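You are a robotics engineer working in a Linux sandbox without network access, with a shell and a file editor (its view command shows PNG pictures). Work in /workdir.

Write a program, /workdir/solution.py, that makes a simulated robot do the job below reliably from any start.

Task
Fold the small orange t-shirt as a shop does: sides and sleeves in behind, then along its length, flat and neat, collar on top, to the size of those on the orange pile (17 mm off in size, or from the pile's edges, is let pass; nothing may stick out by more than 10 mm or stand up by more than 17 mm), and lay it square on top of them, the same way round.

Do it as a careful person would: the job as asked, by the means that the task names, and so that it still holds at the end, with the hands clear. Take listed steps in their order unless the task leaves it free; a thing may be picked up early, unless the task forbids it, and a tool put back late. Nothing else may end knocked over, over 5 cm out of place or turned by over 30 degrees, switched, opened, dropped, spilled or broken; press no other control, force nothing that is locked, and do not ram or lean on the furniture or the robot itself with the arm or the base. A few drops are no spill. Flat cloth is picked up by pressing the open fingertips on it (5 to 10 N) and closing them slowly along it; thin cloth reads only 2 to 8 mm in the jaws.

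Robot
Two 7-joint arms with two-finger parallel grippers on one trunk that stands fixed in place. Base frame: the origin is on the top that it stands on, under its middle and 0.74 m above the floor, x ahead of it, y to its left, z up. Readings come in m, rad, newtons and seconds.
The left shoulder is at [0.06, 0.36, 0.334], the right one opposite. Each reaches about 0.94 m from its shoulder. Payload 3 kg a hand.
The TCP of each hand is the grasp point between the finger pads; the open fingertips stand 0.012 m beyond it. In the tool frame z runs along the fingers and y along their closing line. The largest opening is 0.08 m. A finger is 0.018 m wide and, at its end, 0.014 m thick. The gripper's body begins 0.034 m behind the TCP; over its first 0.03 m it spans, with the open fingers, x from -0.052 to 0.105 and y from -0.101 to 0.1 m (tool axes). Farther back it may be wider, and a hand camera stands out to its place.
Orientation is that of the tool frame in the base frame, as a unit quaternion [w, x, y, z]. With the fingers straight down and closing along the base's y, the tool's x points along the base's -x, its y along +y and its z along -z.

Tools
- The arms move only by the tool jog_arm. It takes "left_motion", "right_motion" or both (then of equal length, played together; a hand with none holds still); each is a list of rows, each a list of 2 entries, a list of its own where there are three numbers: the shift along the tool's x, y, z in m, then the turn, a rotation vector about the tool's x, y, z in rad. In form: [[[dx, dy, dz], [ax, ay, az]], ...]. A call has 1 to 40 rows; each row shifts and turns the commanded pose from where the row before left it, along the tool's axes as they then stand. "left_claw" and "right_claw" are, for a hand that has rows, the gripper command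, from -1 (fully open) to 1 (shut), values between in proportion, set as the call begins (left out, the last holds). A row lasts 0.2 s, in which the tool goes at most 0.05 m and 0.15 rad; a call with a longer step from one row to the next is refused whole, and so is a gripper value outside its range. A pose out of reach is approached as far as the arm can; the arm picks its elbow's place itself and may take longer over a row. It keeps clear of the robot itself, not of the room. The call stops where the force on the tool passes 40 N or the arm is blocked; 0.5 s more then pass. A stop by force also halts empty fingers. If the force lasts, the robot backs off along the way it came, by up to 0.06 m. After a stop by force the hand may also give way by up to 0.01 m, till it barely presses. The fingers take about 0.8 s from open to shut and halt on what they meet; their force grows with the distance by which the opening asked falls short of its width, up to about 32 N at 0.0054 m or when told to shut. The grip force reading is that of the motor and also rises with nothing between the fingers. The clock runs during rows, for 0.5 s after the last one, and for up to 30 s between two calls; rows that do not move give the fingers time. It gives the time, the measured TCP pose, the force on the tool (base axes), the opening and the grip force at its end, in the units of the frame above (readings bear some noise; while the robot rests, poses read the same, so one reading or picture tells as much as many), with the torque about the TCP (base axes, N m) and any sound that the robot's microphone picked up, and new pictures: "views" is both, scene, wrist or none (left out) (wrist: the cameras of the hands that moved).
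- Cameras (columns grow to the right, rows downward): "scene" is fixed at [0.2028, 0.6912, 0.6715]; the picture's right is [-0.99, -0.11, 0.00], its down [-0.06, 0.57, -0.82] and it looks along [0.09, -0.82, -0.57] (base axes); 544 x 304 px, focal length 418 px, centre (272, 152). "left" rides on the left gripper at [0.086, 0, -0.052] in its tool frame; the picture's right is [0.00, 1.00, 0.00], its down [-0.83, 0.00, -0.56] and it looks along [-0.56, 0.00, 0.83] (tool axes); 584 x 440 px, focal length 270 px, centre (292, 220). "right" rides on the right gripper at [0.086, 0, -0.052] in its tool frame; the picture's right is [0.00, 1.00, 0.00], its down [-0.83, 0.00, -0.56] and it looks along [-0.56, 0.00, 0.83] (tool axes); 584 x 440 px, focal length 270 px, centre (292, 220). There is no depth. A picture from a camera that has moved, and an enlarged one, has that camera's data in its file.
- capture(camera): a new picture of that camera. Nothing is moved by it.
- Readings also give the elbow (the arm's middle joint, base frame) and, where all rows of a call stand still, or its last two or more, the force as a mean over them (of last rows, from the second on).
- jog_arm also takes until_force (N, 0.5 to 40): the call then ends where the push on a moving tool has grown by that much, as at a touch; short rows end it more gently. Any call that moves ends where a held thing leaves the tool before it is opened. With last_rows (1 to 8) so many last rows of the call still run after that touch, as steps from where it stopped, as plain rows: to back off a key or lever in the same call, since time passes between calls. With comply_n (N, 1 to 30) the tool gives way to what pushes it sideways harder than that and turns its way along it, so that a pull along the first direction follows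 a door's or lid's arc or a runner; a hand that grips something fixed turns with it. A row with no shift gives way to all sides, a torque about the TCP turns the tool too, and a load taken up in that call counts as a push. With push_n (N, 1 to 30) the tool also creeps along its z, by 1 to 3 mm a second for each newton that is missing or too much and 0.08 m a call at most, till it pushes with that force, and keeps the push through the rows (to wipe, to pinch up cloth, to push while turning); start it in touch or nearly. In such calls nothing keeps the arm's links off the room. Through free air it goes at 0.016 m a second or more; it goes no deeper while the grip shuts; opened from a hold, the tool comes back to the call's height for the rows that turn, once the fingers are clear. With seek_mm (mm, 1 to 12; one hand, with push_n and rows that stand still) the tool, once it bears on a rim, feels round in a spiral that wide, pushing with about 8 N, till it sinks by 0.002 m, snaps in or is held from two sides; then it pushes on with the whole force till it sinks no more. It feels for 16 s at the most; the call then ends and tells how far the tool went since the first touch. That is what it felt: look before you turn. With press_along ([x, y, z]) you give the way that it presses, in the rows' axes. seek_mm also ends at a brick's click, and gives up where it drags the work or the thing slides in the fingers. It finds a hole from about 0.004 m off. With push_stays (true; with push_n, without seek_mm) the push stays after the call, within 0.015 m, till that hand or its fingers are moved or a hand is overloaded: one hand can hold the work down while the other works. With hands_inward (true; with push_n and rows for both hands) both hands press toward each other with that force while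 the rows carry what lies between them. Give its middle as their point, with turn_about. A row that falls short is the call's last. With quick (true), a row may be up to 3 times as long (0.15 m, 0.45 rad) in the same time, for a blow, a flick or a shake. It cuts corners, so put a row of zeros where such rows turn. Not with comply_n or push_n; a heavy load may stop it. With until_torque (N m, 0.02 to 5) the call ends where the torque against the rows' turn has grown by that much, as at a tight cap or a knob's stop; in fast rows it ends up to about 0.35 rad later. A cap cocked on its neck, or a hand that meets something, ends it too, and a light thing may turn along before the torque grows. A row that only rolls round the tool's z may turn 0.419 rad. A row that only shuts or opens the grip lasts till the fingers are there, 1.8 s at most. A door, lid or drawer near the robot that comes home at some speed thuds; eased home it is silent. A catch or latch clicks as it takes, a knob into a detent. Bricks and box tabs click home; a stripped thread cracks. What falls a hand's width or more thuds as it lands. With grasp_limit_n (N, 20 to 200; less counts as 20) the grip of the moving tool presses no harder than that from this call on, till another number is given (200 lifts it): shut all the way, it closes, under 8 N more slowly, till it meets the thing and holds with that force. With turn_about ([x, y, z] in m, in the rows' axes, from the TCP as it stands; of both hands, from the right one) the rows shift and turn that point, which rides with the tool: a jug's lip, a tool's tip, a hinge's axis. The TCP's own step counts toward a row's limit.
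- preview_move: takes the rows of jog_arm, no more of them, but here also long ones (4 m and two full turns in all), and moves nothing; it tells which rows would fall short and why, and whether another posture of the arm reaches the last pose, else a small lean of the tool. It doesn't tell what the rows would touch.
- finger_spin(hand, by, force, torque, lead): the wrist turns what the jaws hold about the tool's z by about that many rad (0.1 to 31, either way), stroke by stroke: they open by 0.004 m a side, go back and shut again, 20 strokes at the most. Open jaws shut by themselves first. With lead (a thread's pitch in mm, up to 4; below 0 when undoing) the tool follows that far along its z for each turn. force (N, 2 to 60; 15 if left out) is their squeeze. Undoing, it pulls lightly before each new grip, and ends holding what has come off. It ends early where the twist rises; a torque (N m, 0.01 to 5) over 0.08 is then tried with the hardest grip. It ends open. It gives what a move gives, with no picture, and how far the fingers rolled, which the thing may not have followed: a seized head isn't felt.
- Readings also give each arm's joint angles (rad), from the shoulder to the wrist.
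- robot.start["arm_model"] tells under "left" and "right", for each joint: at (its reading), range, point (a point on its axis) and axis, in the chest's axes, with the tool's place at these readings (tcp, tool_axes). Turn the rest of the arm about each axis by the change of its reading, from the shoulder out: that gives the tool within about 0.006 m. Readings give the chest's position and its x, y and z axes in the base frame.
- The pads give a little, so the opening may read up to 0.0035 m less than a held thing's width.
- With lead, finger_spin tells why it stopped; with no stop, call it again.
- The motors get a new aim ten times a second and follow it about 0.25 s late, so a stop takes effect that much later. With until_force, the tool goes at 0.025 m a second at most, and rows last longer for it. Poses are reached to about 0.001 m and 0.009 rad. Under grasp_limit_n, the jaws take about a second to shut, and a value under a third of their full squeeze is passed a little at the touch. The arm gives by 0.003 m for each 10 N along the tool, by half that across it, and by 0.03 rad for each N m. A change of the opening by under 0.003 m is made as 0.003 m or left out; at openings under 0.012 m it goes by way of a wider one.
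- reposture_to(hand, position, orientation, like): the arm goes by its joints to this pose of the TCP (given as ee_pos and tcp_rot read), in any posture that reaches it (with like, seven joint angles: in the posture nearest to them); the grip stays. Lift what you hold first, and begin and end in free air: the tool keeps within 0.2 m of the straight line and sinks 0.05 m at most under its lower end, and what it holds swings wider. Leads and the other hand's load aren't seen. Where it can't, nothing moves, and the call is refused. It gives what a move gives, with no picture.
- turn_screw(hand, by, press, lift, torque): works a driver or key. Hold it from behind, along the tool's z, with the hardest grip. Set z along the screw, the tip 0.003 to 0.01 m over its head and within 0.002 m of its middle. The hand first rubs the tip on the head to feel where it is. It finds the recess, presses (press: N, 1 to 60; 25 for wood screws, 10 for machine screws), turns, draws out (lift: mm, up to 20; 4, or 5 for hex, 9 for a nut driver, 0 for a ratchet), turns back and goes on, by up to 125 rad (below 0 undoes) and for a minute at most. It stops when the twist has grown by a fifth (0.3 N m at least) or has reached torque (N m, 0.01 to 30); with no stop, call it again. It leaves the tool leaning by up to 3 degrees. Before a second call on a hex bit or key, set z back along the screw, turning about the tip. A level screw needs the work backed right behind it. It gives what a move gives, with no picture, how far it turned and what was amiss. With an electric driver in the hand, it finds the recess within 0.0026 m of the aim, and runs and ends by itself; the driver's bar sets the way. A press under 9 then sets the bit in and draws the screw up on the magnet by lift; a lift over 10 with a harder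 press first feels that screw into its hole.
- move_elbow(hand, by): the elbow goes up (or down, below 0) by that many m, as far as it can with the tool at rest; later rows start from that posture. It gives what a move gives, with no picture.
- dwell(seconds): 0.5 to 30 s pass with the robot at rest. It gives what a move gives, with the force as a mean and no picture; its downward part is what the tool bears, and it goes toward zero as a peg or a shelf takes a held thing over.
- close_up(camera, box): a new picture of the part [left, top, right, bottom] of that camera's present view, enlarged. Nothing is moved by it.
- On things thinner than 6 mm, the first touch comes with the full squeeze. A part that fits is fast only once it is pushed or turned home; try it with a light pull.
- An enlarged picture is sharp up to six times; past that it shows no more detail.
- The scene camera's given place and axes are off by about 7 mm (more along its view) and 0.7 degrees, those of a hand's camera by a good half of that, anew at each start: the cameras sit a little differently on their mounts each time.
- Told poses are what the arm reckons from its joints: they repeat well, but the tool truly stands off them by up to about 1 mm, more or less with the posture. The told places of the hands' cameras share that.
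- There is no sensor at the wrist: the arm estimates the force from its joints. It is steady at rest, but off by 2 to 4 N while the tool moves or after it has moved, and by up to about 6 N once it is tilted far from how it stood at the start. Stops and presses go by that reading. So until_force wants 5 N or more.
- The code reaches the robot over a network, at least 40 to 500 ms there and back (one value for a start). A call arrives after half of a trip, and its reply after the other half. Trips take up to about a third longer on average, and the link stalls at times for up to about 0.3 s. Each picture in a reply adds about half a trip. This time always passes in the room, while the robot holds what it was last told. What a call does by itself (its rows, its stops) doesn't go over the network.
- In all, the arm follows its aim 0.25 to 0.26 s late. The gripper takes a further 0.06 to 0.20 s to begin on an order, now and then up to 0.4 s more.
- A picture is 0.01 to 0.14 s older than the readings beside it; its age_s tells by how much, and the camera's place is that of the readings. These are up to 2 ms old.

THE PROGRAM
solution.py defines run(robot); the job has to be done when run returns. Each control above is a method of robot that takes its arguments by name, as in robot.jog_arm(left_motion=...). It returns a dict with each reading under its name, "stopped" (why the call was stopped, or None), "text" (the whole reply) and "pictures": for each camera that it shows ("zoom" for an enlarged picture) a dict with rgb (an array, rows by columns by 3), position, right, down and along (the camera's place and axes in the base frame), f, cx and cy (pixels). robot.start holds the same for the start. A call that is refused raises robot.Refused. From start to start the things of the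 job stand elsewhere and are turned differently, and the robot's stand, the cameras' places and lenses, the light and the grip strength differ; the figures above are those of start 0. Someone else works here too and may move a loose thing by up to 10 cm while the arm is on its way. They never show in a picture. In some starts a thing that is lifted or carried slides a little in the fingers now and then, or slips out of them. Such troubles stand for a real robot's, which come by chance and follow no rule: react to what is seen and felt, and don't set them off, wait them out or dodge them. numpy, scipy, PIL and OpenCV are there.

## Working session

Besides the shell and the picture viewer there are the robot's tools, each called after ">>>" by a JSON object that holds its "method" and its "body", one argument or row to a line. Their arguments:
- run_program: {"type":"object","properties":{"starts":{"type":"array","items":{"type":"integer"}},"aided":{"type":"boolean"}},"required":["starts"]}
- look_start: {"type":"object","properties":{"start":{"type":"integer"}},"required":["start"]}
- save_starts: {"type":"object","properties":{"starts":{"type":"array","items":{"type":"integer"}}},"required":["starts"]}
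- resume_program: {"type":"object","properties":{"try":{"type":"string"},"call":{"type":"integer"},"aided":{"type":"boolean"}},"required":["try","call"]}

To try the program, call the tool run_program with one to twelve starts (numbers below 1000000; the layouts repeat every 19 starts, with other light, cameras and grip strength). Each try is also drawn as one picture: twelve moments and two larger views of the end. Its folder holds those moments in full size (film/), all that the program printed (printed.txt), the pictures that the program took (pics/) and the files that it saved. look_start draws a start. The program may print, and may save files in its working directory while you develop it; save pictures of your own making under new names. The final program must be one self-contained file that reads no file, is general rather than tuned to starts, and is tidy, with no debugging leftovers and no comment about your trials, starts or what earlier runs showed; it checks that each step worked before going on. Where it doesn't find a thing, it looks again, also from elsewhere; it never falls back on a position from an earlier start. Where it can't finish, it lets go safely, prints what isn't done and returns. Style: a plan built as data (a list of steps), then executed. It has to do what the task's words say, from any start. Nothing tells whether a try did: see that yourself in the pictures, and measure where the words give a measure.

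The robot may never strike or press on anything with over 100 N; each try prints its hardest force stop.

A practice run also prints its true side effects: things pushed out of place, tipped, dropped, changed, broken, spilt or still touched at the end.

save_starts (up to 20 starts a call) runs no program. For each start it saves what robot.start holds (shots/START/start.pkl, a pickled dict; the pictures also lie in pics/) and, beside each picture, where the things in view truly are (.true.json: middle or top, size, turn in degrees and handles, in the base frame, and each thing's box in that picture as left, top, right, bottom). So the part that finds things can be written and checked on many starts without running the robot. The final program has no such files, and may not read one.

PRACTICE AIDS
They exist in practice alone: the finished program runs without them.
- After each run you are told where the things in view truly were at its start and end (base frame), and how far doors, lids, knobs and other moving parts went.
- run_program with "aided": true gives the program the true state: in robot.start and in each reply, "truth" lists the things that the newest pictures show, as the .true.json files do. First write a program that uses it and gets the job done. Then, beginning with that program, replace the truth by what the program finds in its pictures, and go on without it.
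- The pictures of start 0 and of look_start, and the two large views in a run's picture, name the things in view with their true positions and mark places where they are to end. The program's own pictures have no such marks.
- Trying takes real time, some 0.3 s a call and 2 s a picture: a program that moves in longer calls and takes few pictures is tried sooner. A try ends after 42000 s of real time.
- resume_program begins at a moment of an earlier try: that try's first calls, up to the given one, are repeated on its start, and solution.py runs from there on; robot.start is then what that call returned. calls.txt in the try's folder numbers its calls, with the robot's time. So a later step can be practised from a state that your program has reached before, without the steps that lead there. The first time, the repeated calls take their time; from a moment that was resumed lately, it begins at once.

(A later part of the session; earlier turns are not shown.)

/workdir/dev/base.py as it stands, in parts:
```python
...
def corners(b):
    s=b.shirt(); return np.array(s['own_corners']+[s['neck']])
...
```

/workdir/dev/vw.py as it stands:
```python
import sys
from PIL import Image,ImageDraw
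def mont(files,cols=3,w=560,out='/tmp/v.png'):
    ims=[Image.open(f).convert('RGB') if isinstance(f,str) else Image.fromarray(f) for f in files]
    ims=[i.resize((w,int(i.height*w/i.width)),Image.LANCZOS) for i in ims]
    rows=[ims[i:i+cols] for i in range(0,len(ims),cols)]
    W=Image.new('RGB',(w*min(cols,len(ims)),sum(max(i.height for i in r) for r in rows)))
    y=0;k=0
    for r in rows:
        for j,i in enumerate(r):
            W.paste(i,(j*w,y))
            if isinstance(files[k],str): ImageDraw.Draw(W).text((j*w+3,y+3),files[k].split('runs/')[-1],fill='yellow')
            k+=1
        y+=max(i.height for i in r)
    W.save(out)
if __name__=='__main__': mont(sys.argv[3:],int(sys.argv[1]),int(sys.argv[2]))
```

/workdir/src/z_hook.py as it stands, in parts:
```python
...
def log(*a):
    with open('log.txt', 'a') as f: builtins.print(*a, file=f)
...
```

```bash
cd /workdir; cat > dev/sm.sh <<'EOF'
#!/bin/bash
for d in /workdir/runs/$1_start*; do echo "## ${d##*start}"; grep -h "PRINT\|flat \|strip\|lowest\|STOPPED\|laid\|STEP lay_on\|snap side\|END\|force on\|Error" $d/log.txt | sed 's/  */ /g; s/corners.*//; s/pile \[.*//; s/\[ /[/g; s/ \]/]/g; s/flat \[[^]]*\]/flat/; s/strip \[[^]]*\]/strip/' | awk '!(/^ flat/ && p ~ /^ flat/ && $NF==q && 0){print} {p=$0;q=$NF}' | cut -c1-${2:-170}; done
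EOF
chmod +x dev/sm.sh; dev/sm.sh 051
```

```text
## 78
 lowest [-0.006 -0.044 -0.518] -98
STEP lay_flat call 59 t=101 real 973 ('l', 0.003) ('r', 0.0023)
 flat 173.5 [0.004 -0.141] [0.315 -0.243] len 0.418 seam [-0.145 -0.047 0.003] it lies face up
 flat 168.2 [0.01 -0.133] [0.309 -0.22] len 0.424 seam [-0.151 0.017 0.011] 
 strip 178.4 [0.416 0.162]
 strip 182.4 [0.203 0.163]
PRINT Could not turn the folded shirt: the folded shirt measures 0.203 by 0.163 m.
 lowest [0.108 -0.036 -0.327] -19
PRINT Could not take the corner of its hem: the right hand does not hold a sleeve's end.
PRINT Could not pick it up by a sleeve: the fingers did not get hold of the cloth.
 lowest [-0.006 0.029 -0.328] 102
PRINT Could not take the corner of its hem: the right hand does not hold a sleeve's end.
STOPPED
END real 3781
## 79
 lowest [0.006 -0.035 -0.524] -81
STEP lay_flat call 69 t=121 real 1147 ('l', 0.0022) ('r', 0.0029)
 flat 174.3 [0.013 -0.16] [0.353 -0.233] len 0.417 seam [-0.169 0.014 0.002] it lies face up
 flat 166.4 [0.022 -0.179] [0.321 -0.232] len 0.438 seam [-0.186 0.091 0.002] 
 strip 179.5 [0.431 0.168]
 strip 179.6 [0.217 0.172]
 strip 275.1 [0.222 0.172]
STEP lay_on_pile call 147 t=298 real 2824 ('l', 0.0048) ('r', 0.0049)
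 snap side open 0.26 top 0.088 
 laid [0. -0.004] [0.064 0.003 0.067 0.01] summit [0.012 0.064] 0.091 up True 
 laid [0. -0.004] [0.064 0.003 0.068 0.01] summit [0.026 0.06] 0.09 up True 
 laid [0. -0.004] [0.063 0.005 0.067 0.01] summit [0.03 0.062] 0.09 up True 
 snap side open 0.26 top 0.088 
PRINT The shirt lies folded on the pile.
END real 3339
## 80
 lowest [-0.026 -0.035 -0.517] -127
STEP lay_flat call 69 t=144 real 1356 ('l', 0.0022) ('r', 0.0022)
 flat 172.7 [0.001 -0.138] [0.323 -0.242] len 0.420 seam [-0.142 -0.066 0.001] it lies face up
 flat 166.9 [0.015 -0.178] [0.325 -0.241] len 0.436 seam [-0.182 0.061 0.001] 
 strip 180.0 [0.429 0.164]
 strip 181.2 [0.217 0.163]
 strip 274.8 [0.214 0.166]
STEP lay_on_pile call 147 t=339 real 3022 ('l', 0.0051) ('r', 0.0064)
 snap side open 0.25 top 0.083 
 laid [0.009 -0.] [0.066 0.005 0.002 -0.005] summit [-0.018 0.046] 0.082 up True 
 laid [0.009 -0.] [0.066 0.005 -0.004 -0.005] summit [-0.016 0.052] 0.083 up True 
 laid [0.009 0.] [0.068 0.005 0. -0.005] summit [-0.018 0.052] 0.083 up True 
 snap side open 0.25 top 0.083 
PRINT The shirt lies folded on the pile.
END real 3460
## 82
 lowest [0.01 -0.036 -0.526] -74
 note 56 jog_arm ['stopped in row 2 (left hand): the force on the tool passed its limit at 53 N (the readings are from after the stop); the commanded pose is now the meas
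 note 57 jog_arm ['stopped in row 2 (left hand): the force on the tool passed its limit at 51 N (the readings are from after the stop); the commanded pose is now the meas
PRINT Could not take the corner of its hem: the arm was stopped: stopped in row 2 (left hand): the force on the tool passed its limit at 51 N (the readings are from after
 lowest [-0.009 -0.056 -0.493] -99
PRINT Could not take the corner of its hem: the right hand does not hold a sleeve's end.
 lowest [0.014 -0.04 -0.464] -71
PRINT Could not take the corner of its hem: the fingers did not get hold of the cloth.
PRINT Could not take the corner of its hem: the fingers did not get hold of the cloth.
PRINT Could not take the corner of its hem: the fingers did not get hold of the cloth.
 lowest [-0.015 0.038 -0.469] 111
 note 212 jog_arm ["stopped in row 20 (right hand): the force on the tool changed by as much as was asked; the commanded pose now lies on the row's line, as far along as 
PRINT Could not take the other sleeve: the left hand does not hold the hem's corner.
STOPPED
END real 4080
## 84
 lowest [0.019 -0.023 -0.519] -50
STEP lay_flat call 69 t=119 real 1110 ('l', 0.0027) ('r', 0.0023)
 flat 175.9 [0.013 -0.162] [0.341 -0.24] len 0.427 seam [-0.165 0.011 0.003] it lies face up
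 flat 166.3 [0.022 -0.168] [0.326 -0.239] len 0.441 seam [-0.174 0.119 0.002] 
 strip 178.9 [0.432 0.169]
 strip 181.3 [0.228 0.185]
 strip 275.5 [0.224 0.185]
STEP lay_on_pile call 147 t=290 real 2696 ('l', 0.0062) ('r', 0.0078)
 snap side open 0.27 top 0.081 
 laid [0.006 -0.009] [0.021 0.002 0.011 0.003] summit [-0.074 0.014] 0.086 up True 
 laid [0.006 -0.009] [0.019 0.002 0.011 0.003] summit [-0.074 0.012] 0.086 up True 
 laid [0.006 -0.009] [0.023 0.002 0.01 0.003] summit [-0.084 0.008] 0.087 up True 
 snap side open 0.27 top 0.081 
PRINT The shirt lies folded on the pile.
END real 3088
## 85
 lowest [-0.039 -0.028 -0.516] -144
 lowest [0.05 -0.006 -0.526] -7
STEP lay_flat call 81 t=161 real 1560 ('l', 0.0029) ('r', 0.0025)
 flat 172.8 [0.009 -0.161] [0.33 -0.249] len 0.427 seam [-0.163 -0.011 0.001] it lies face up
 flat 167.0 [0.019 -0.182] [0.34 -0.24] len 0.439 seam [-0.187 0.067 0.001] 
 strip 179.7 [0.433 0.163]
 strip 178.1 [0.216 0.16]
 strip 274.7 [0.213 0.165]
STEP lay_on_pile call 159 t=352 real 3193 ('l', 0.0048) ('r', 0.0048)
 snap side open 0.29 top 0.086 
 laid [-0.002 0.004] [0.062 0.019 0.059 0.014] summit [-0.072 -0.05] 0.085 up True 
 laid [-0. -0.001] [0.052 0.017 0.057 0.014] summit [-0.082 -0.042] 0.087 up True 
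 laid [0.005 -0.006] [0.044 0.016 0.054 0.013] summit [-0.082 -0.04] 0.086 up True 
 snap side open 0.29 top 0.086 
STOPPED
END real 3672
## 86
 lowest [-0.011 -0.038 -0.52] -107
STEP lay_flat call 69 t=129 real 1282 ('l', 0.0025) ('r', 0.0021)
 flat 174.0 [0.012 -0.16] [0.334 -0.25] len 0.429 seam [-0.163 -0.02 0.001] it lies face up
 flat 168.4 [0.008 -0.175] [0.329 -0.243] len 0.433 seam [-0.177 0.04 0.001] 
 strip 178.8 [0.427 0.167]
 strip 180.7 [0.212 0.164]
 strip 271.9 [0.212 0.164]
STEP lay_on_pile call 147 t=312 real 2900 ('l', 0.0065) ('r', 0.0061)
 snap side open 0.26 top 0.086 
 laid [0. 0.001] [0.005 -0.003 0.008 -0.002] summit [-0.022 0.046] 0.084 up True 
 laid [0. 0.001] [-0.004 -0.003 0.009 -0.001] summit [-0.02 0.044] 0.083 up True 
 laid [0.001 0.001] [-0.002 -0.003 0.008 -0.002] summit [-0.02 0.042] 0.084 up True 
 snap side open 0.26 top 0.086 
PRINT The shirt lies folded on the pile.
END real 3448
## 87
 lowest [-0.008 -0.04 -0.518] -102
STEP lay_flat call 59 t=122 real 1152 ('l', 0.0026) ('r', 0.0022)
 flat 170.7 [-0.002 -0.065] [0.29 -0.238] len 0.411 seam [-0.082 -0.343 0.004] it lies face up, the fold is crooked, the fold is off its line, the sleeve is not spread
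 flat 167.5 [0.015 -0.141] [0.29 -0.202] len 0.430 seam [-0.146 0.058 0.002] 
 strip 177.2 [0.417 0.166]
 strip 176.2 [0.214 0.178]
 strip 272.9 [0.211 0.181]
STEP lay_on_pile call 137 t=320 real 2912 ('l', 0.0044) ('r', 0.0056)
 snap side open 0.29 top 0.084 
 laid [0.01 0.006] [-0. 0.002 0.031 0.01] summit [-0.062 0.06] 0.082 up True 
 laid [0.011 0.005] [0.02 0.004 0.026 0.006] summit [-0.056 0.06] 0.082 up True 
 laid [0.011 0.004] [0.022 0.004 0.028 0.007] summit [-0.054 0.062] 0.082 up True 
 snap side open 0.29 top 0.084 
PRINT The shirt lies folded on the pile.
END real 3596
## 90
 lowest [0.009 -0.024 -0.521] -69
 note 56 jog_arm ['stopped in row 1 (left hand): the force on the tool passed its limit at 55 N (the readings are from after the stop); the commanded pose is now the meas
STEP lay_flat call 72 t=131 real 1530 ('l', 0.0022) ('r', 0.003)
 flat 176.2 [0.012 -0.163] [0.337 -0.242] len 0.417 seam [-0.165 0.013 0.002] it lies face up
 flat 168.0 [0.021 -0.18] [0.335 -0.241] len 0.435 seam [-0.192 0.177 0.002] 
 strip 180.0 [0.427 0.16]
 strip 179.9 [0.213 0.165]
 strip 272.6 [0.214 0.167]
STEP lay_on_pile call 150 t=316 real 3110 ('l', 0.0074) ('r', 0.0063)
 snap side open 0.26 top 0.086 
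 laid [-0.003 0.002] [0.063 0.001 0.056 0.001] summit [0.036 0.06] 0.084 up True 
 laid [-0.003 0.002] [0.061 0.001 0.057 0.001] summit [0.082 -0.044] 0.085 up True 
 laid [-0.003 0.] [0.06 0.002 0.057 0.002] summit [0.078 -0.048] 0.082 up True 
 snap side open 0.26 top 0.086 
PRINT The shirt lies folded on the pile.
END real 3497
## 91
 lowest [-0.007 -0.04 -0.527] -100
STEP lay_flat call 69 t=128 real 1198 ('l', 0.0029) ('r', 0.0022)
 flat 173.5 [0.006 -0.139] [0.325 -0.235] len 0.409 seam [-0.14 -0.026 0.002] it lies face up, its length is off
 flat 166.7 [0.017 -0.175] [0.323 -0.23] len 0.426 seam [-0.183 0.121 0.003] 
 strip 179.4 [0.418 0.148]
 strip 180.7 [0.205 0.152]
 strip 271.8 [0.208 0.152]
STEP lay_on_pile call 147 t=307 real 2756 ('l', 0.0057) ('r', 0.004)
 snap side open 0.26 top 0.084 
 laid [-0.002 -0.008] [0.082 0.011 0.042 -0.] summit [-0.084 0.] 0.072 up True 
 laid [-0.002 -0.008] [0.082 0.008 0.045 0.002] summit [-0.078 -0.004] 0.072 up True 
 laid [-0.001 -0.008] [0.081 0.008 0.045 0.002] summit [-0.076 0.004] 0.072 up True 
 snap side open 0.26 top 0.084 
PRINT The shirt lies folded on the pile.
END real 3353
## 92
 lowest [0.011 -0.049 -0.517] -77
STEP lay_flat call 69 t=128 real 1403 ('l', 0.0028) ('r', 0.0022)
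 flat 172.6 [0.001 -0.146] [0.321 -0.253] len 0.429 seam [-0.151 -0.055 0.001] it lies face up
 flat 166.4 [0.002 -0.167] [0.324 -0.255] len 0.439 seam [-0.17 -0.041 0.001] 
 strip 180.0 [0.43 0.166]
 strip 181.4 [0.219 0.167]
 strip 274.8 [0.221 0.167]
STEP lay_on_pile call 147 t=305 real 2936 ('l', 0.0056) ('r', 0.005)
 snap side open 0.27 top 0.083 
 laid [-0.001 -0.004] [0.059 0.005 0.06 0.01] summit [-0.078 -0.04] 0.086 up True 
 laid [-0.001 -0.004] [0.058 0.007 0.055 0.007] summit [-0.084 -0.048] 0.086 up True 
 laid [-0.001 -0.005] [0.059 0.007 0.057 0.008] summit [-0.078 -0.04] 0.087 up True 
 snap side open 0.27 top 0.083 
PRINT The shirt lies folded on the pile.
END real 3385
## 94
 lowest [-0.012 -0.032 -0.523] -111
STEP lay_flat call 75 t=138 real 1323 ('l', 0.0021) ('r', 0.0021)
 flat 176.0 [0.012 -0.147] [0.334 -0.251] len 0.420 seam [-0.153 -0.072 0.004] it lies face up
 flat 166.2 [0.005 -0.15] [0.305 -0.234] len 0.436 seam [-0.155 -0.044 0.005] 
 strip 178.0 [0.427 0.171]
 strip 178.9 [0.212 0.182]
 strip 272.0 [0.213 0.182]
STEP lay_on_pile call 153 t=311 real 2868 ('l', 0.0059) ('r', 0.0066)
 snap side open 0.28 top 0.085 
 laid [0.004 0.004] [0.048 0.009 0.02 0.008] summit [0.032 0.054] 0.078 up True 
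 laid [0.004 0.004] [0.04 0.005 0.015 0.008] summit [-0.076 0.028] 0.082 up True 
 laid [0.004 0.004] [0.041 0.005 0.019 0.007] summit [0.03 0.054] 0.081 up True 
 snap side open 0.28 top 0.085 
PRINT The shirt lies folded on the pile.
END real 3453
```

```bash
cd /workdir; mk(){ F=""; for s in "$@"; do F="$F $(ls runs/051_start$s/*turn_packet.pkl | tail -1) $(ls runs/051_start$s/*check_pile.pkl | tail -2 | head -1) $(ls runs/051_start$s/*_side.pkl | tail -1) $(ls runs/051_start$s/*_end.pkl | tail -1)"; done; python3 dev/v2.py 4 400 $F; }; mk 79 80 84 85 86; cp /tmp/v.png /tmp/v1.png; mk 87 90 91 92 94
```

```text
(no output)
```

View /tmp/v1.png

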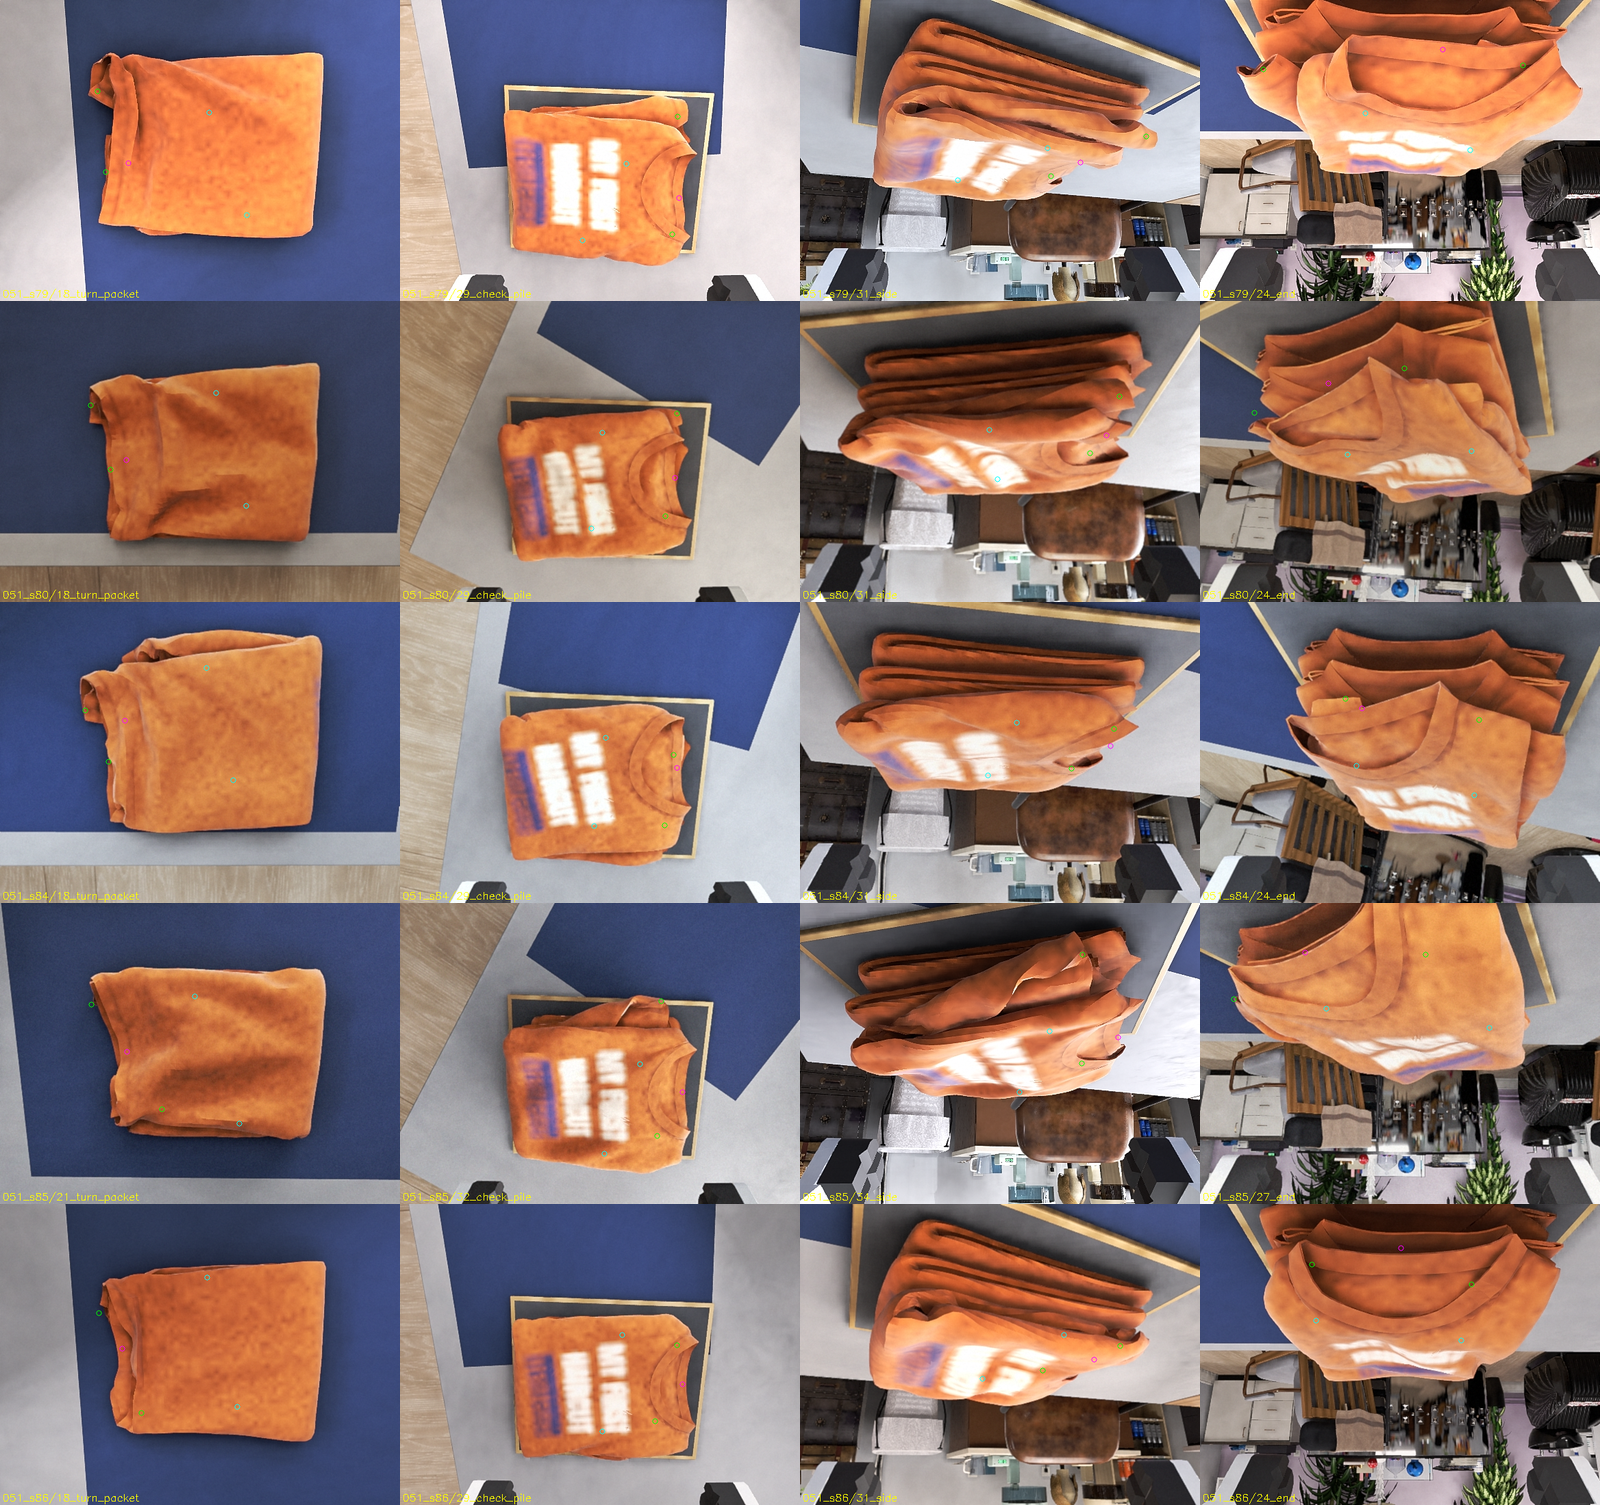

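View /tmp/v.png

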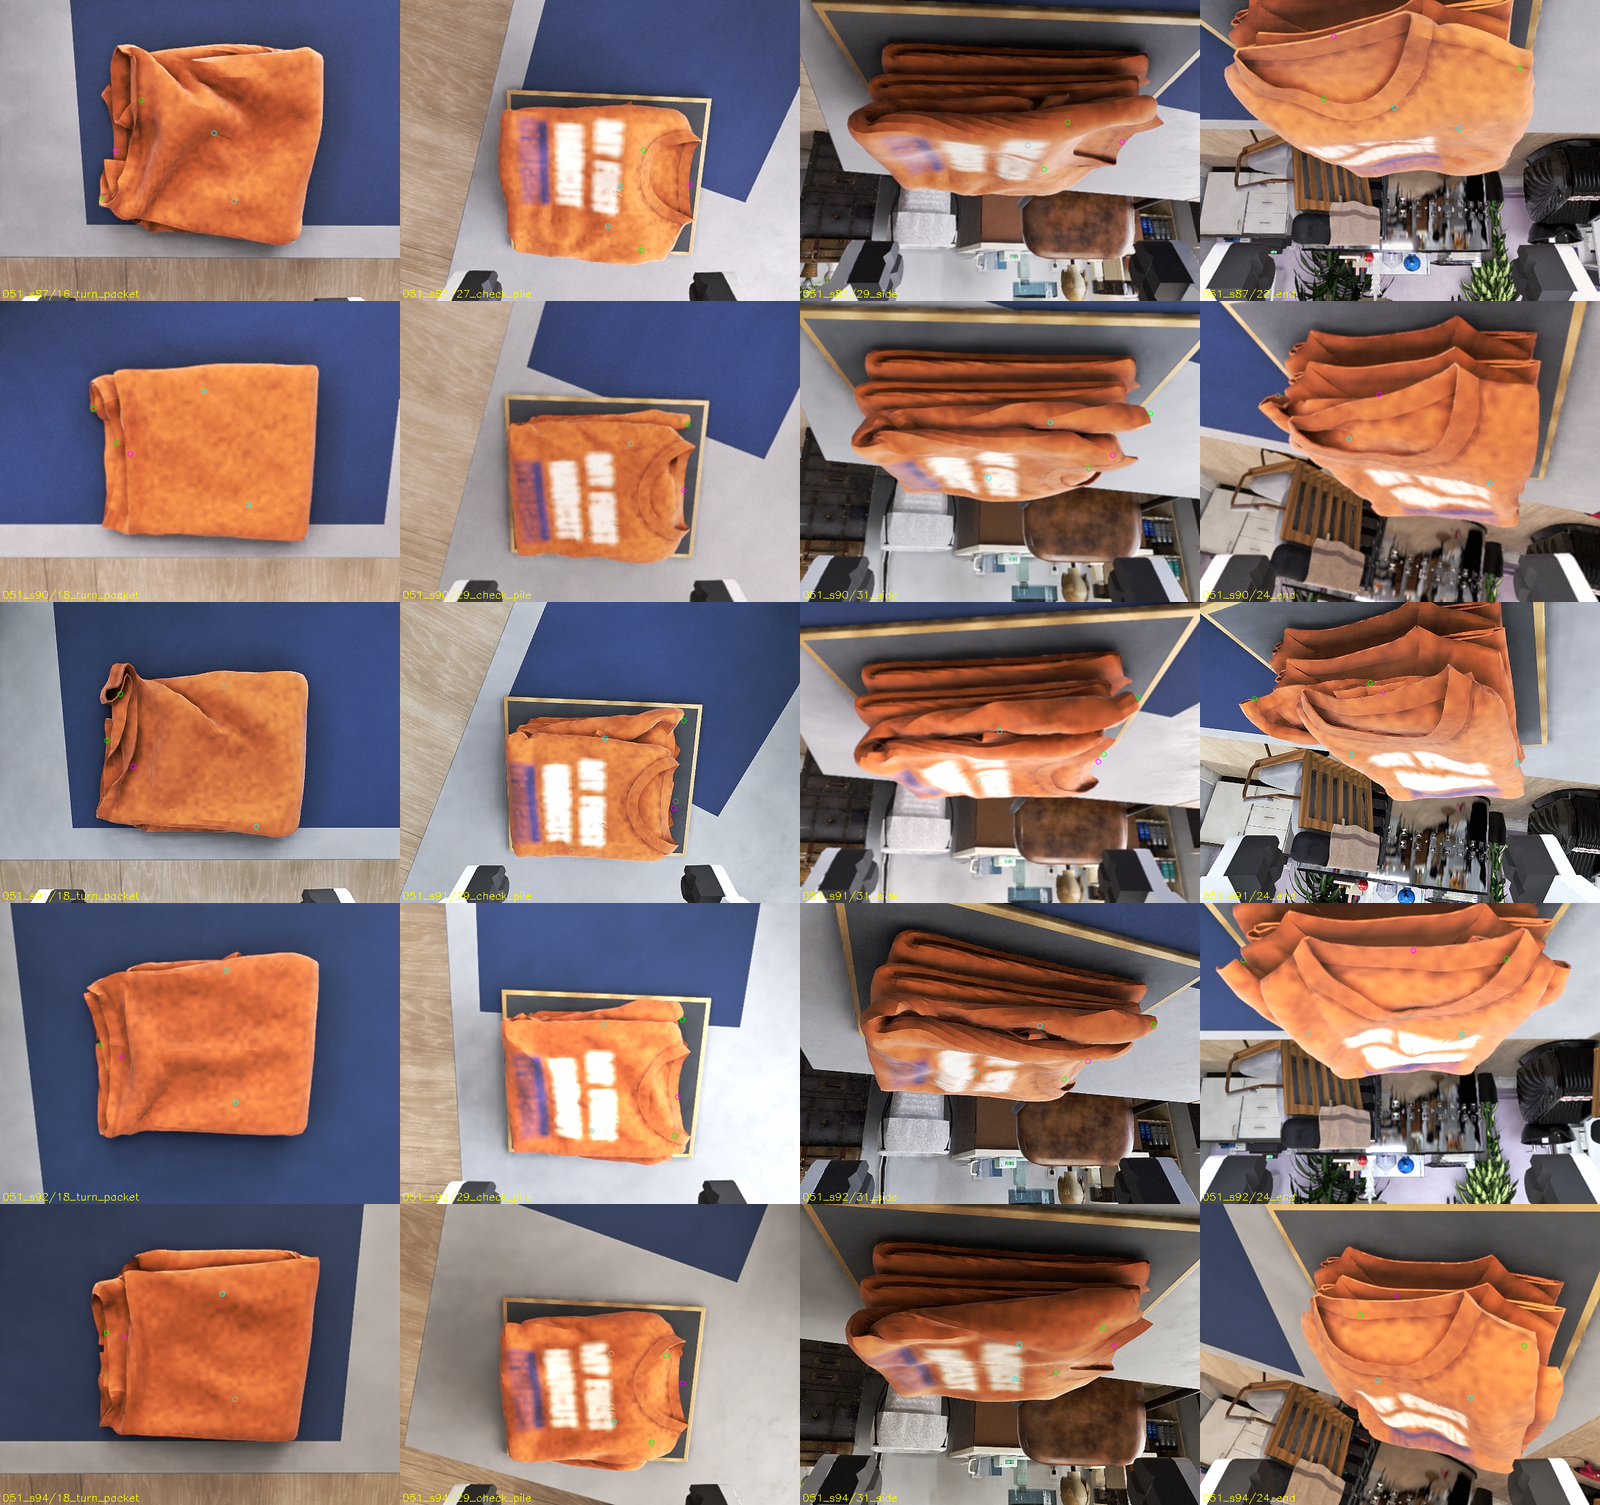

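```bash
cd /workdir; wc -l src/*.py; cat src/a_core.py
```

```text
   389 src/a_core.py
   288 src/b_vision.py
   716 src/c_job.py
     1 src/p.py
    17 src/t_batch.py
    27 src/t_draw.py
    12 src/t_fl.py
    18 src/t_fold.py
    19 src/t_hang.py
    34 src/t_hem.py
    21 src/t_late.py
    24 src/t_lay.py
    23 src/t_probe.py
    32 src/t_reach.py
    31 src/t_shake.py
     3 src/t_stop.py
    87 src/x1.py
   110 src/x2.py
    98 src/z_hook.py
  1950 total
"""Fold a t-shirt as a shop does and lay it on the pile of folded ones.

Positions are in the table frame: the base frame turned so that x runs along the working
mat, away from the robot, and y across it, away from the table's open edge. Lengths are in
metres and angles in degrees. The job is the list PLAN at the end of the file.
"""
from collections import namedtuple
from contextlib import suppress

import cv2
import numpy as np
from scipy import ndimage
from scipy.spatial.transform import Rotation
from scipy.stats import theilslopes

LEFT, RIGHT = "left", "right"
HANDS = (LEFT, RIGHT)
UP = np.array([0.0, 0.0, 1.0])
STILL = [[0.0, 0.0, 0.0], [0.0, 0.0, 0.0]]


class Setback(Exception):
    """A step did not work."""


class Miss(Setback):
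    """A pinch got no cloth and was let go on the spot, so that the step can be tried again."""


# ---------------------------------------------------------------- geometry

def point(x, y, z=0.0):
    return np.array([x, y, z], float)


def level(p, z=0.0):
    return point(p[0], p[1], z)


def span(v):
    return float(np.hypot(v[0], v[1]))


def heading(angle):
    return point(np.cos(np.radians(angle)), np.sin(np.radians(angle)))


def bearing(v):
    return float(np.degrees(np.arctan2(v[1], v[0])))


def wrap(angle, period=360.0):
    return (angle + period / 2) % period - period / 2


def turn(axis, angle):
    return Rotation.from_rotvec(np.radians(angle) * np.asarray(axis, float)).as_matrix()


def facing(yaw, pitch=0.0):
    """Fingers down, closing across `yaw`; with `pitch` they point forward along it."""
    return turn(UP, yaw) @ turn((0, -1, 0), pitch) @ np.diag([-1.0, 1.0, -1.0])


def leaning(rotation, toward, angle):
    """The same hand with its wrist tipped toward a horizontal direction."""
    return turn(np.cross(UP, toward), angle) @ rotation


def yaw_of(rotation):
    return bearing(rotation[:, 1]) - 90.0


def closing_yaw(direction, near):
    """Of the two yaws that close the fingers along a direction, the one next to `near`."""
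    return near + wrap(bearing(direction) - 90 - near, 180)


class Frame:
    """A place on the table with a direction `along` and one `across`, to its right."""

    def __init__(self, origin, angle):
        self.origin, self.angle = level(origin), angle
        self.along, self.across = heading(angle), heading(angle - 90)

    def at(self, along, across, z=0.0):
        return self.origin + along * self.along + across * self.across + z * UP

    def local(self, points):
        offset = np.asarray(points)[..., :2] - self.origin[:2]
        return offset @ self.along[:2], offset @ self.across[:2]

    def turned(self, angle):
        return Frame(self.origin, self.angle + angle)

    def toward(self, other, part):
        """A frame part of the way to another."""
        return Frame(self.origin + part * (other.origin - self.origin),
                     self.angle + part * wrap(other.angle - self.angle))


def abreast(frame, along, z, half, roll=0.0, lean=0.0):
    """Both hands side by side, `half` off a frame's axis, closing along it, wrists leaning apart."""
    return {hand: (frame.at(along, side * half, z),
                   leaning(facing(frame.angle + 90 * side, lean), frame.along, roll))
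            for hand, side in zip(HANDS, (1, -1))}


# ---------------------------------------------------------------- the arms

def jog_rows(track):
    """The steps between poses, each in the axes of the tool as it then stands."""
    return [[(tool.T @ (goal - position)).round(6).tolist(),
             Rotation.from_matrix(tool.T @ aim).as_rotvec().round(6).tolist()]
            for (position, tool), (goal, aim) in zip(track, track[1:])]


class Arm:
    """Kinematics of one arm in the base frame, to choose postures with the elbow up."""

    def __init__(self, model, chest):
        self.rest = np.array(model["at"])
        self.low, self.high = np.array(model["range"]).T
        self.points = np.array(model["point"]) + chest
        self.axes = np.array(model["axis"], float)
        self.axes /= np.linalg.norm(self.axes, axis=1)[:, None]
        self.tcp = np.array(model["tcp"]) + chest
        self.tool = Rotation.from_matrix(np.array(model["tool_axes"]).T).as_matrix()
        self.shoulder = self.points[0]

    def forward(self, joints):
        turns = Rotation.from_rotvec(self.axes * (joints - self.rest)[:, None]).as_matrix()
        rotation, shift, points, axes = np.eye(3), np.zeros(3), [], []
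        for step, pivot, axis in zip(turns, self.points, self.axes):
            points.append(rotation @ pivot + shift)
            axes.append(rotation @ axis)
            shift = shift + rotation @ (pivot - step @ pivot)
            rotation = rotation @ step
        return rotation @ self.tcp + shift, rotation @ self.tool, np.array(points), np.array(axes)

    def posture(self, position, rotation):
        """Joint angles for a pose with the upper arm untwisted, or None where it is out of reach."""
        azimuth = np.radians(bearing(position - self.shoulder))
        free = [0, 1, 3, 4, 5, 6]
        for wrist in (-0.8, -2.6, 1.0):
            joints = np.array([-azimuth, 0.2, 0.0, 2.2, 0.0, 0.6, wrist])
            for _ in range(60):
                tcp, tool, points, axes = self.forward(joints)
                error = np.r_[position - tcp, Rotation.from_matrix(rotation @ tool.T).as_rotvec()]
                if np.abs(error).max() < 5e-4:
                    return joints
                jacobian = np.vstack([np.cross(axes, tcp - points).T, axes.T])[:, free]
                step = jacobian.T @ np.linalg.solve(jacobian @ jacobian.T + 1e-5 * np.eye(6), error)
                joints[free] += step * 0.4 / max(np.abs(step).max(), 0.4)
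                joints = np.clip(joints, self.low + 0.04, self.high - 0.04)
        return None


class Rig:
    """The robot, commanded in the table frame."""

    FINGERTIP = 0.012                    # beyond the TCP
    WRIST = 0.207                        # behind the TCP
    WRIST_REACH = (0.325, 0.76)          # from the shoulder
    CAMERA = point(0.086, 0.0, -0.052)   # in the tool frame
    CAMERA_PITCH = -23.0                 # keeps the fingers out of the middle of a top view
    NO_CLOTH = 0.0006                    # an opening under this
    SWING = 6                            # rows in which the hanging shirt swings to and fro

    def __init__(self, robot, table_angle):
        self.robot, self.now = robot, dict(robot.start)
        self.axes = turn(UP, table_angle)
        self.holding = set()
        self.camera_error = {hand: np.zeros(3) for hand in HANDS}   # in the tool frame
        chest = np.array(self.now["chest position"])
        self.arms = {hand: Arm(self.now["arm_model"][hand], chest) for hand in HANDS}

    def call(self, tool, **arguments):
        try:
            reply = getattr(self.robot, tool)(**arguments)
        except self.robot.Refused as refusal:
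            raise Setback(f"{tool} was refused: {refusal}") from refusal
        self.now.update(reply)
        return reply

    def position(self, hand):
        return self.axes.T @ np.array(self.now[hand + "_ee_pos"])

    def rotation(self, hand):
        return self.axes.T @ Rotation.from_quat(np.roll(self.now[hand + "_tcp_rot"], -1)).as_matrix()

    def shoulder(self, hand):
        return self.axes.T @ self.arms[hand].shoulder

    def reaches(self, hand, position, rotation):
        reach = np.linalg.norm(position - self.WRIST * rotation[:, 2] - self.shoulder(hand))
        return self.WRIST_REACH[0] <= reach <= self.WRIST_REACH[1]

    def within_reach(self, hand, position, rotation, axis=None):
        """The rotation, tipped as little as needed (about an axis) to keep the wrist in the arm's range."""
        angles = range(-60, 40, 3) if axis is None else range(-36, 37, 3)
        if axis is None:
            axis = heading(bearing(position - self.shoulder(hand)) + 90)
        for angle in sorted(angles, key=abs):
            if self.reaches(hand, position, turn(axis, angle) @ rotation):
                return turn(axis, angle) @ rotation
        return rotation

    def tracks(self, paths, step, calm):
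        """The hands' poses row by row, in time with each other, from where they are through their paths.

        With `calm` the way is averaged over one swing of the hanging shirt, which keeps it from swinging.
        """
        tracks = {hand: [(self.position(hand), self.rotation(hand))] for hand in paths}
        for goals in zip(*paths.values()):
            legs = {}
            for hand, (goal, aim) in zip(paths, goals):
                position, rotation = tracks[hand][-1]
                aim = rotation if aim is None else self.within_reach(hand, goal, aim)
                legs[hand] = position, rotation, goal - position, Rotation.from_matrix(rotation.T @ aim).as_rotvec()
            count = 1 + int(max(max(np.linalg.norm(shift) / step, np.linalg.norm(twist) / 0.14)
                                for _, _, shift, twist in legs.values()))
            for hand, (position, rotation, shift, twist) in legs.items():
                tracks[hand] += [(position + part * shift, rotation @ Rotation.from_rotvec(part * twist).as_matrix())
                                 for part in np.arange(1, count + 1) / count]
        if calm:
            for hand, track in tracks.items():
                positions, rotations = zip(*track[:1] * (self.SWING // 2), *track, *track[-1:] * (self.SWING // 2))
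                tracks[hand] = list(zip(ndimage.uniform_filter1d(positions, self.SWING, axis=0, mode="nearest"), rotations))
        return tracks

    def move(self, paths, step=0.045, opening=None, rest=0, calm=False, stalls=2, **touch):
        """Go through {hand: [(position, rotation or None), ...]}; True if ended by a touch.

        Where an arm stalls on the way, the elbows are raised and the rest of the way is tried again.
        """
        tracks = {hand: track + track[-1:] * rest for hand, track in self.tracks(paths, step, calm).items()}
        claws = {} if opening is None else {hand + "_claw": max(1 - opening / 0.04, -1) for hand in paths}
        for first in range(0, len(next(iter(tracks.values()))) - 1, 40):
            parts = {hand: track[first:first + 41] for hand, track in tracks.items()}
            motions = {hand + "_motion": jog_rows(part) for hand, part in parts.items()}
            stopped = self.call("jog_arm", **motions, **claws, **touch)["stopped"]
            self.check_grips()
            if stopped and touch:
                return True
            if stopped:
                raise Setback(f"the arm was stopped: {stopped}")
            distances = np.max([[np.linalg.norm(position - self.position(hand)) for position, _ in part]
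                                for hand, part in parts.items()], axis=0)
            if distances[-1] > 0.025 and not touch:
                if not (stalls and [hand for hand in paths if self.raise_elbow(hand)]):
                    raise Setback("a hand did not get to its place")
                onward = first + distances.argmin() + 1
                return self.move({hand: track[onward:] for hand, track in tracks.items()}, 0.049, stalls=stalls - 1)
        return False

    def follow(self, stations, **options):
        """Go through [{hand: (position, rotation)}, ...]."""
        return self.move({hand: [poses[hand] for poses in stations] for hand in stations[0]}, **options)

    def shift(self, shifts, **options):
        """Move hands by a list of offsets from where they are, without turning them."""
        paths = {hand: [(self.position(hand) + offset, None) for offset in offsets]
                 for hand, offsets in shifts.items()}
        return self.move(paths, **options)

    def travel(self, hand, position, rotation):
        """Take a hand through free air to a pose, with the elbow up if there is a way."""
        rotation = self.within_reach(hand, position, rotation)
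        place, tool = self.axes @ position, self.axes @ rotation
        joints = self.arms[hand].posture(place, tool)
        orientation = np.roll(Rotation.from_matrix(tool).as_quat(), 1)
        like = {} if joints is None else {"like": joints.tolist()}
        try:
            reply = self.call("reposture_to", hand=hand, position=place.tolist(),
                              orientation=orientation.tolist(), **like)
        except Setback:
            self.move({hand: [(position, rotation)]})
            return
        if reply["stopped"]:
            raise Setback(f"the arm was stopped: {reply['stopped']}")

    def raise_elbow(self, hand):
        """Bring an elbow back over its arm; True if it had sagged to the side."""
        _, lift, twist = self.now[hand + "_joint angles"][:3]
        sagged = abs(np.sin(lift) * np.sin(twist)) > 0.2
        if sagged:
            self.call("move_elbow", hand=hand, by=0.15)
        return sagged

    def approach(self, poses):
        for hand, (position, rotation) in poses.items():
            self.travel(hand, position, rotation)

    def check_grips(self):
        lost = {hand for hand in self.holding if self.now[hand + "_grip_width"] < self.NO_CLOTH}
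        self.holding -= lost
        if lost:
            raise Setback(f"no cloth in the {' and '.join(sorted(lost))} hand")

    def press(self, hands, force, shut=False):
        """Push the fingertips down on what is just below them; where thick cloth stops them, once more."""
        claws = {hand + "_claw": 1 for hand in hands if shut}
        for _ in range(2):
            reply = self.call("jog_arm", **{hand + "_motion": [STILL] * 2 for hand in hands}, **claws, push_n=force)
            if not reply["stopped"]:
                return
        raise Setback(f"the arm was stopped: {reply['stopped']}")

    def reopen(self, hands, opening):
        """Open the fingers where they are, rising first so that a leaning one stays off the table."""
        self.shift({hand: [0.006 * UP] for hand in hands})
        self.shift({hand: [0 * UP] for hand in hands}, opening=opening, rest=1)

    def stand_on(self, grips, opening):
        """Press open fingertips on the cloth at {hand: (place, rotation)}, both equally low."""
        above = {}
        for hand, (place, rotation) in grips.items():
            rotation = self.within_reach(hand, place, rotation, axis=rotation[:, 1])
            if not self.reaches(hand, place, rotation):
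                raise Setback(f"the {hand} hand can't get to the cloth")
            above[hand] = [(place + 0.07 * UP, rotation)]
        self.move(above, opening=opening)
        self.move({hand: [(place + 0.019 * UP, None)] for hand, (place, _) in grips.items()}, step=0.02)
        self.press(grips, 6)

    def take_hold(self, hands):
        """Check that the shut fingers hold cloth; if those of one hand don't, all let go again."""
        if not all(self.NO_CLOTH < self.now[hand + "_grip_width"] < 0.016 for hand in hands):
            self.reopen(hands, 0.036)
            self.rise(hands)
            raise Miss("the fingers did not get hold of the cloth")
        self.holding |= set(hands)

    def pinch(self, grips, opening=0.04):
        """A hand that gets no cloth between its fingers pinches once more, harder."""
        self.stand_on(grips, opening)
        self.press(grips, 6, shut=True)
        empty = [hand for hand in grips if self.now[hand + "_grip_width"] < self.NO_CLOTH]
        if empty:
            self.reopen(empty, opening + 0.006)
            self.press(empty, 10)
            self.press(empty, 10, shut=True)
        self.take_hold(grips)

    def pinch_corner(self, hand, tip, way, yaw):
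        """Pinch a corner that points along `way`; on thick cloth, tip the outer finger down."""
        self.stand_on({hand: (tip - 0.007 * way, facing(yaw))}, 0.036)
        if self.position(hand)[2] > 0.0172:
            outward = 0.003 if self.position(hand)[2] < 0.0194 else 0.008
            place = self.position(hand) + outward * way + 0.002 * UP
            self.move({hand: [(place, leaning(self.rotation(hand), way, 9))]})
            self.press([hand], 8)
        self.press([hand], 8, shut=True)
        self.take_hold([hand])

    def release(self, ways, opening=0.026):
        """Open a little, slip off the cloth's edge by {hand: offset} and rise."""
        self.holding -= set(ways)
        self.shift({hand: [0 * UP] for hand in ways}, opening=opening, rest=1)
        with suppress(Setback):
            self.shift({hand: [way] for hand, way in ways.items()}, step=0.03)
        self.rise(ways)

    def rise(self, hands):
        """Take empty hands up from the cloth, and then open them fully."""
        self.shift({hand: [0.06 * UP] for hand in hands}, step=0.03)
        self.shift({hand: [0.06 * UP + self.clearance(hand)] for hand in hands}, opening=0.08)

    def clearance(self, hand):
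        """The step that takes a hand clear of the other one."""
        away = 2 * self.position(hand) - self.position(LEFT) - self.position(RIGHT)
        return max(0.11 - span(away) / 2, 0) * heading(bearing(away))

    def look(self, hand, centre, half, height, yaw, slant=0.0):
        """A picture of `half` to either side of `centre`, from `height` and `slant` off the vertical."""
        camera = level(centre, height) - height * np.tan(np.radians(slant)) * heading(yaw)
        wide = min(270 * half / height, 292)
        high = min(0.85 * wide, 168)
        box = [292 - wide, 168 - high, 292 + wide, 168 + high]
        return self.picture(hand, camera, facing(yaw, self.CAMERA_PITCH + slant), box)

    def picture(self, hand, camera, rotation, box):
        """Bring a hand's camera to a place and take a part of its view."""
        self.travel(hand, camera - rotation @ self.CAMERA, rotation)
        reply = self.call("close_up", camera=hand, box=[int(side) for side in box])
        picture = Picture(reply["pictures"]["zoom"], self.axes)
        picture.position += self.rotation(hand) @ self.camera_error[hand]
        return picture
```

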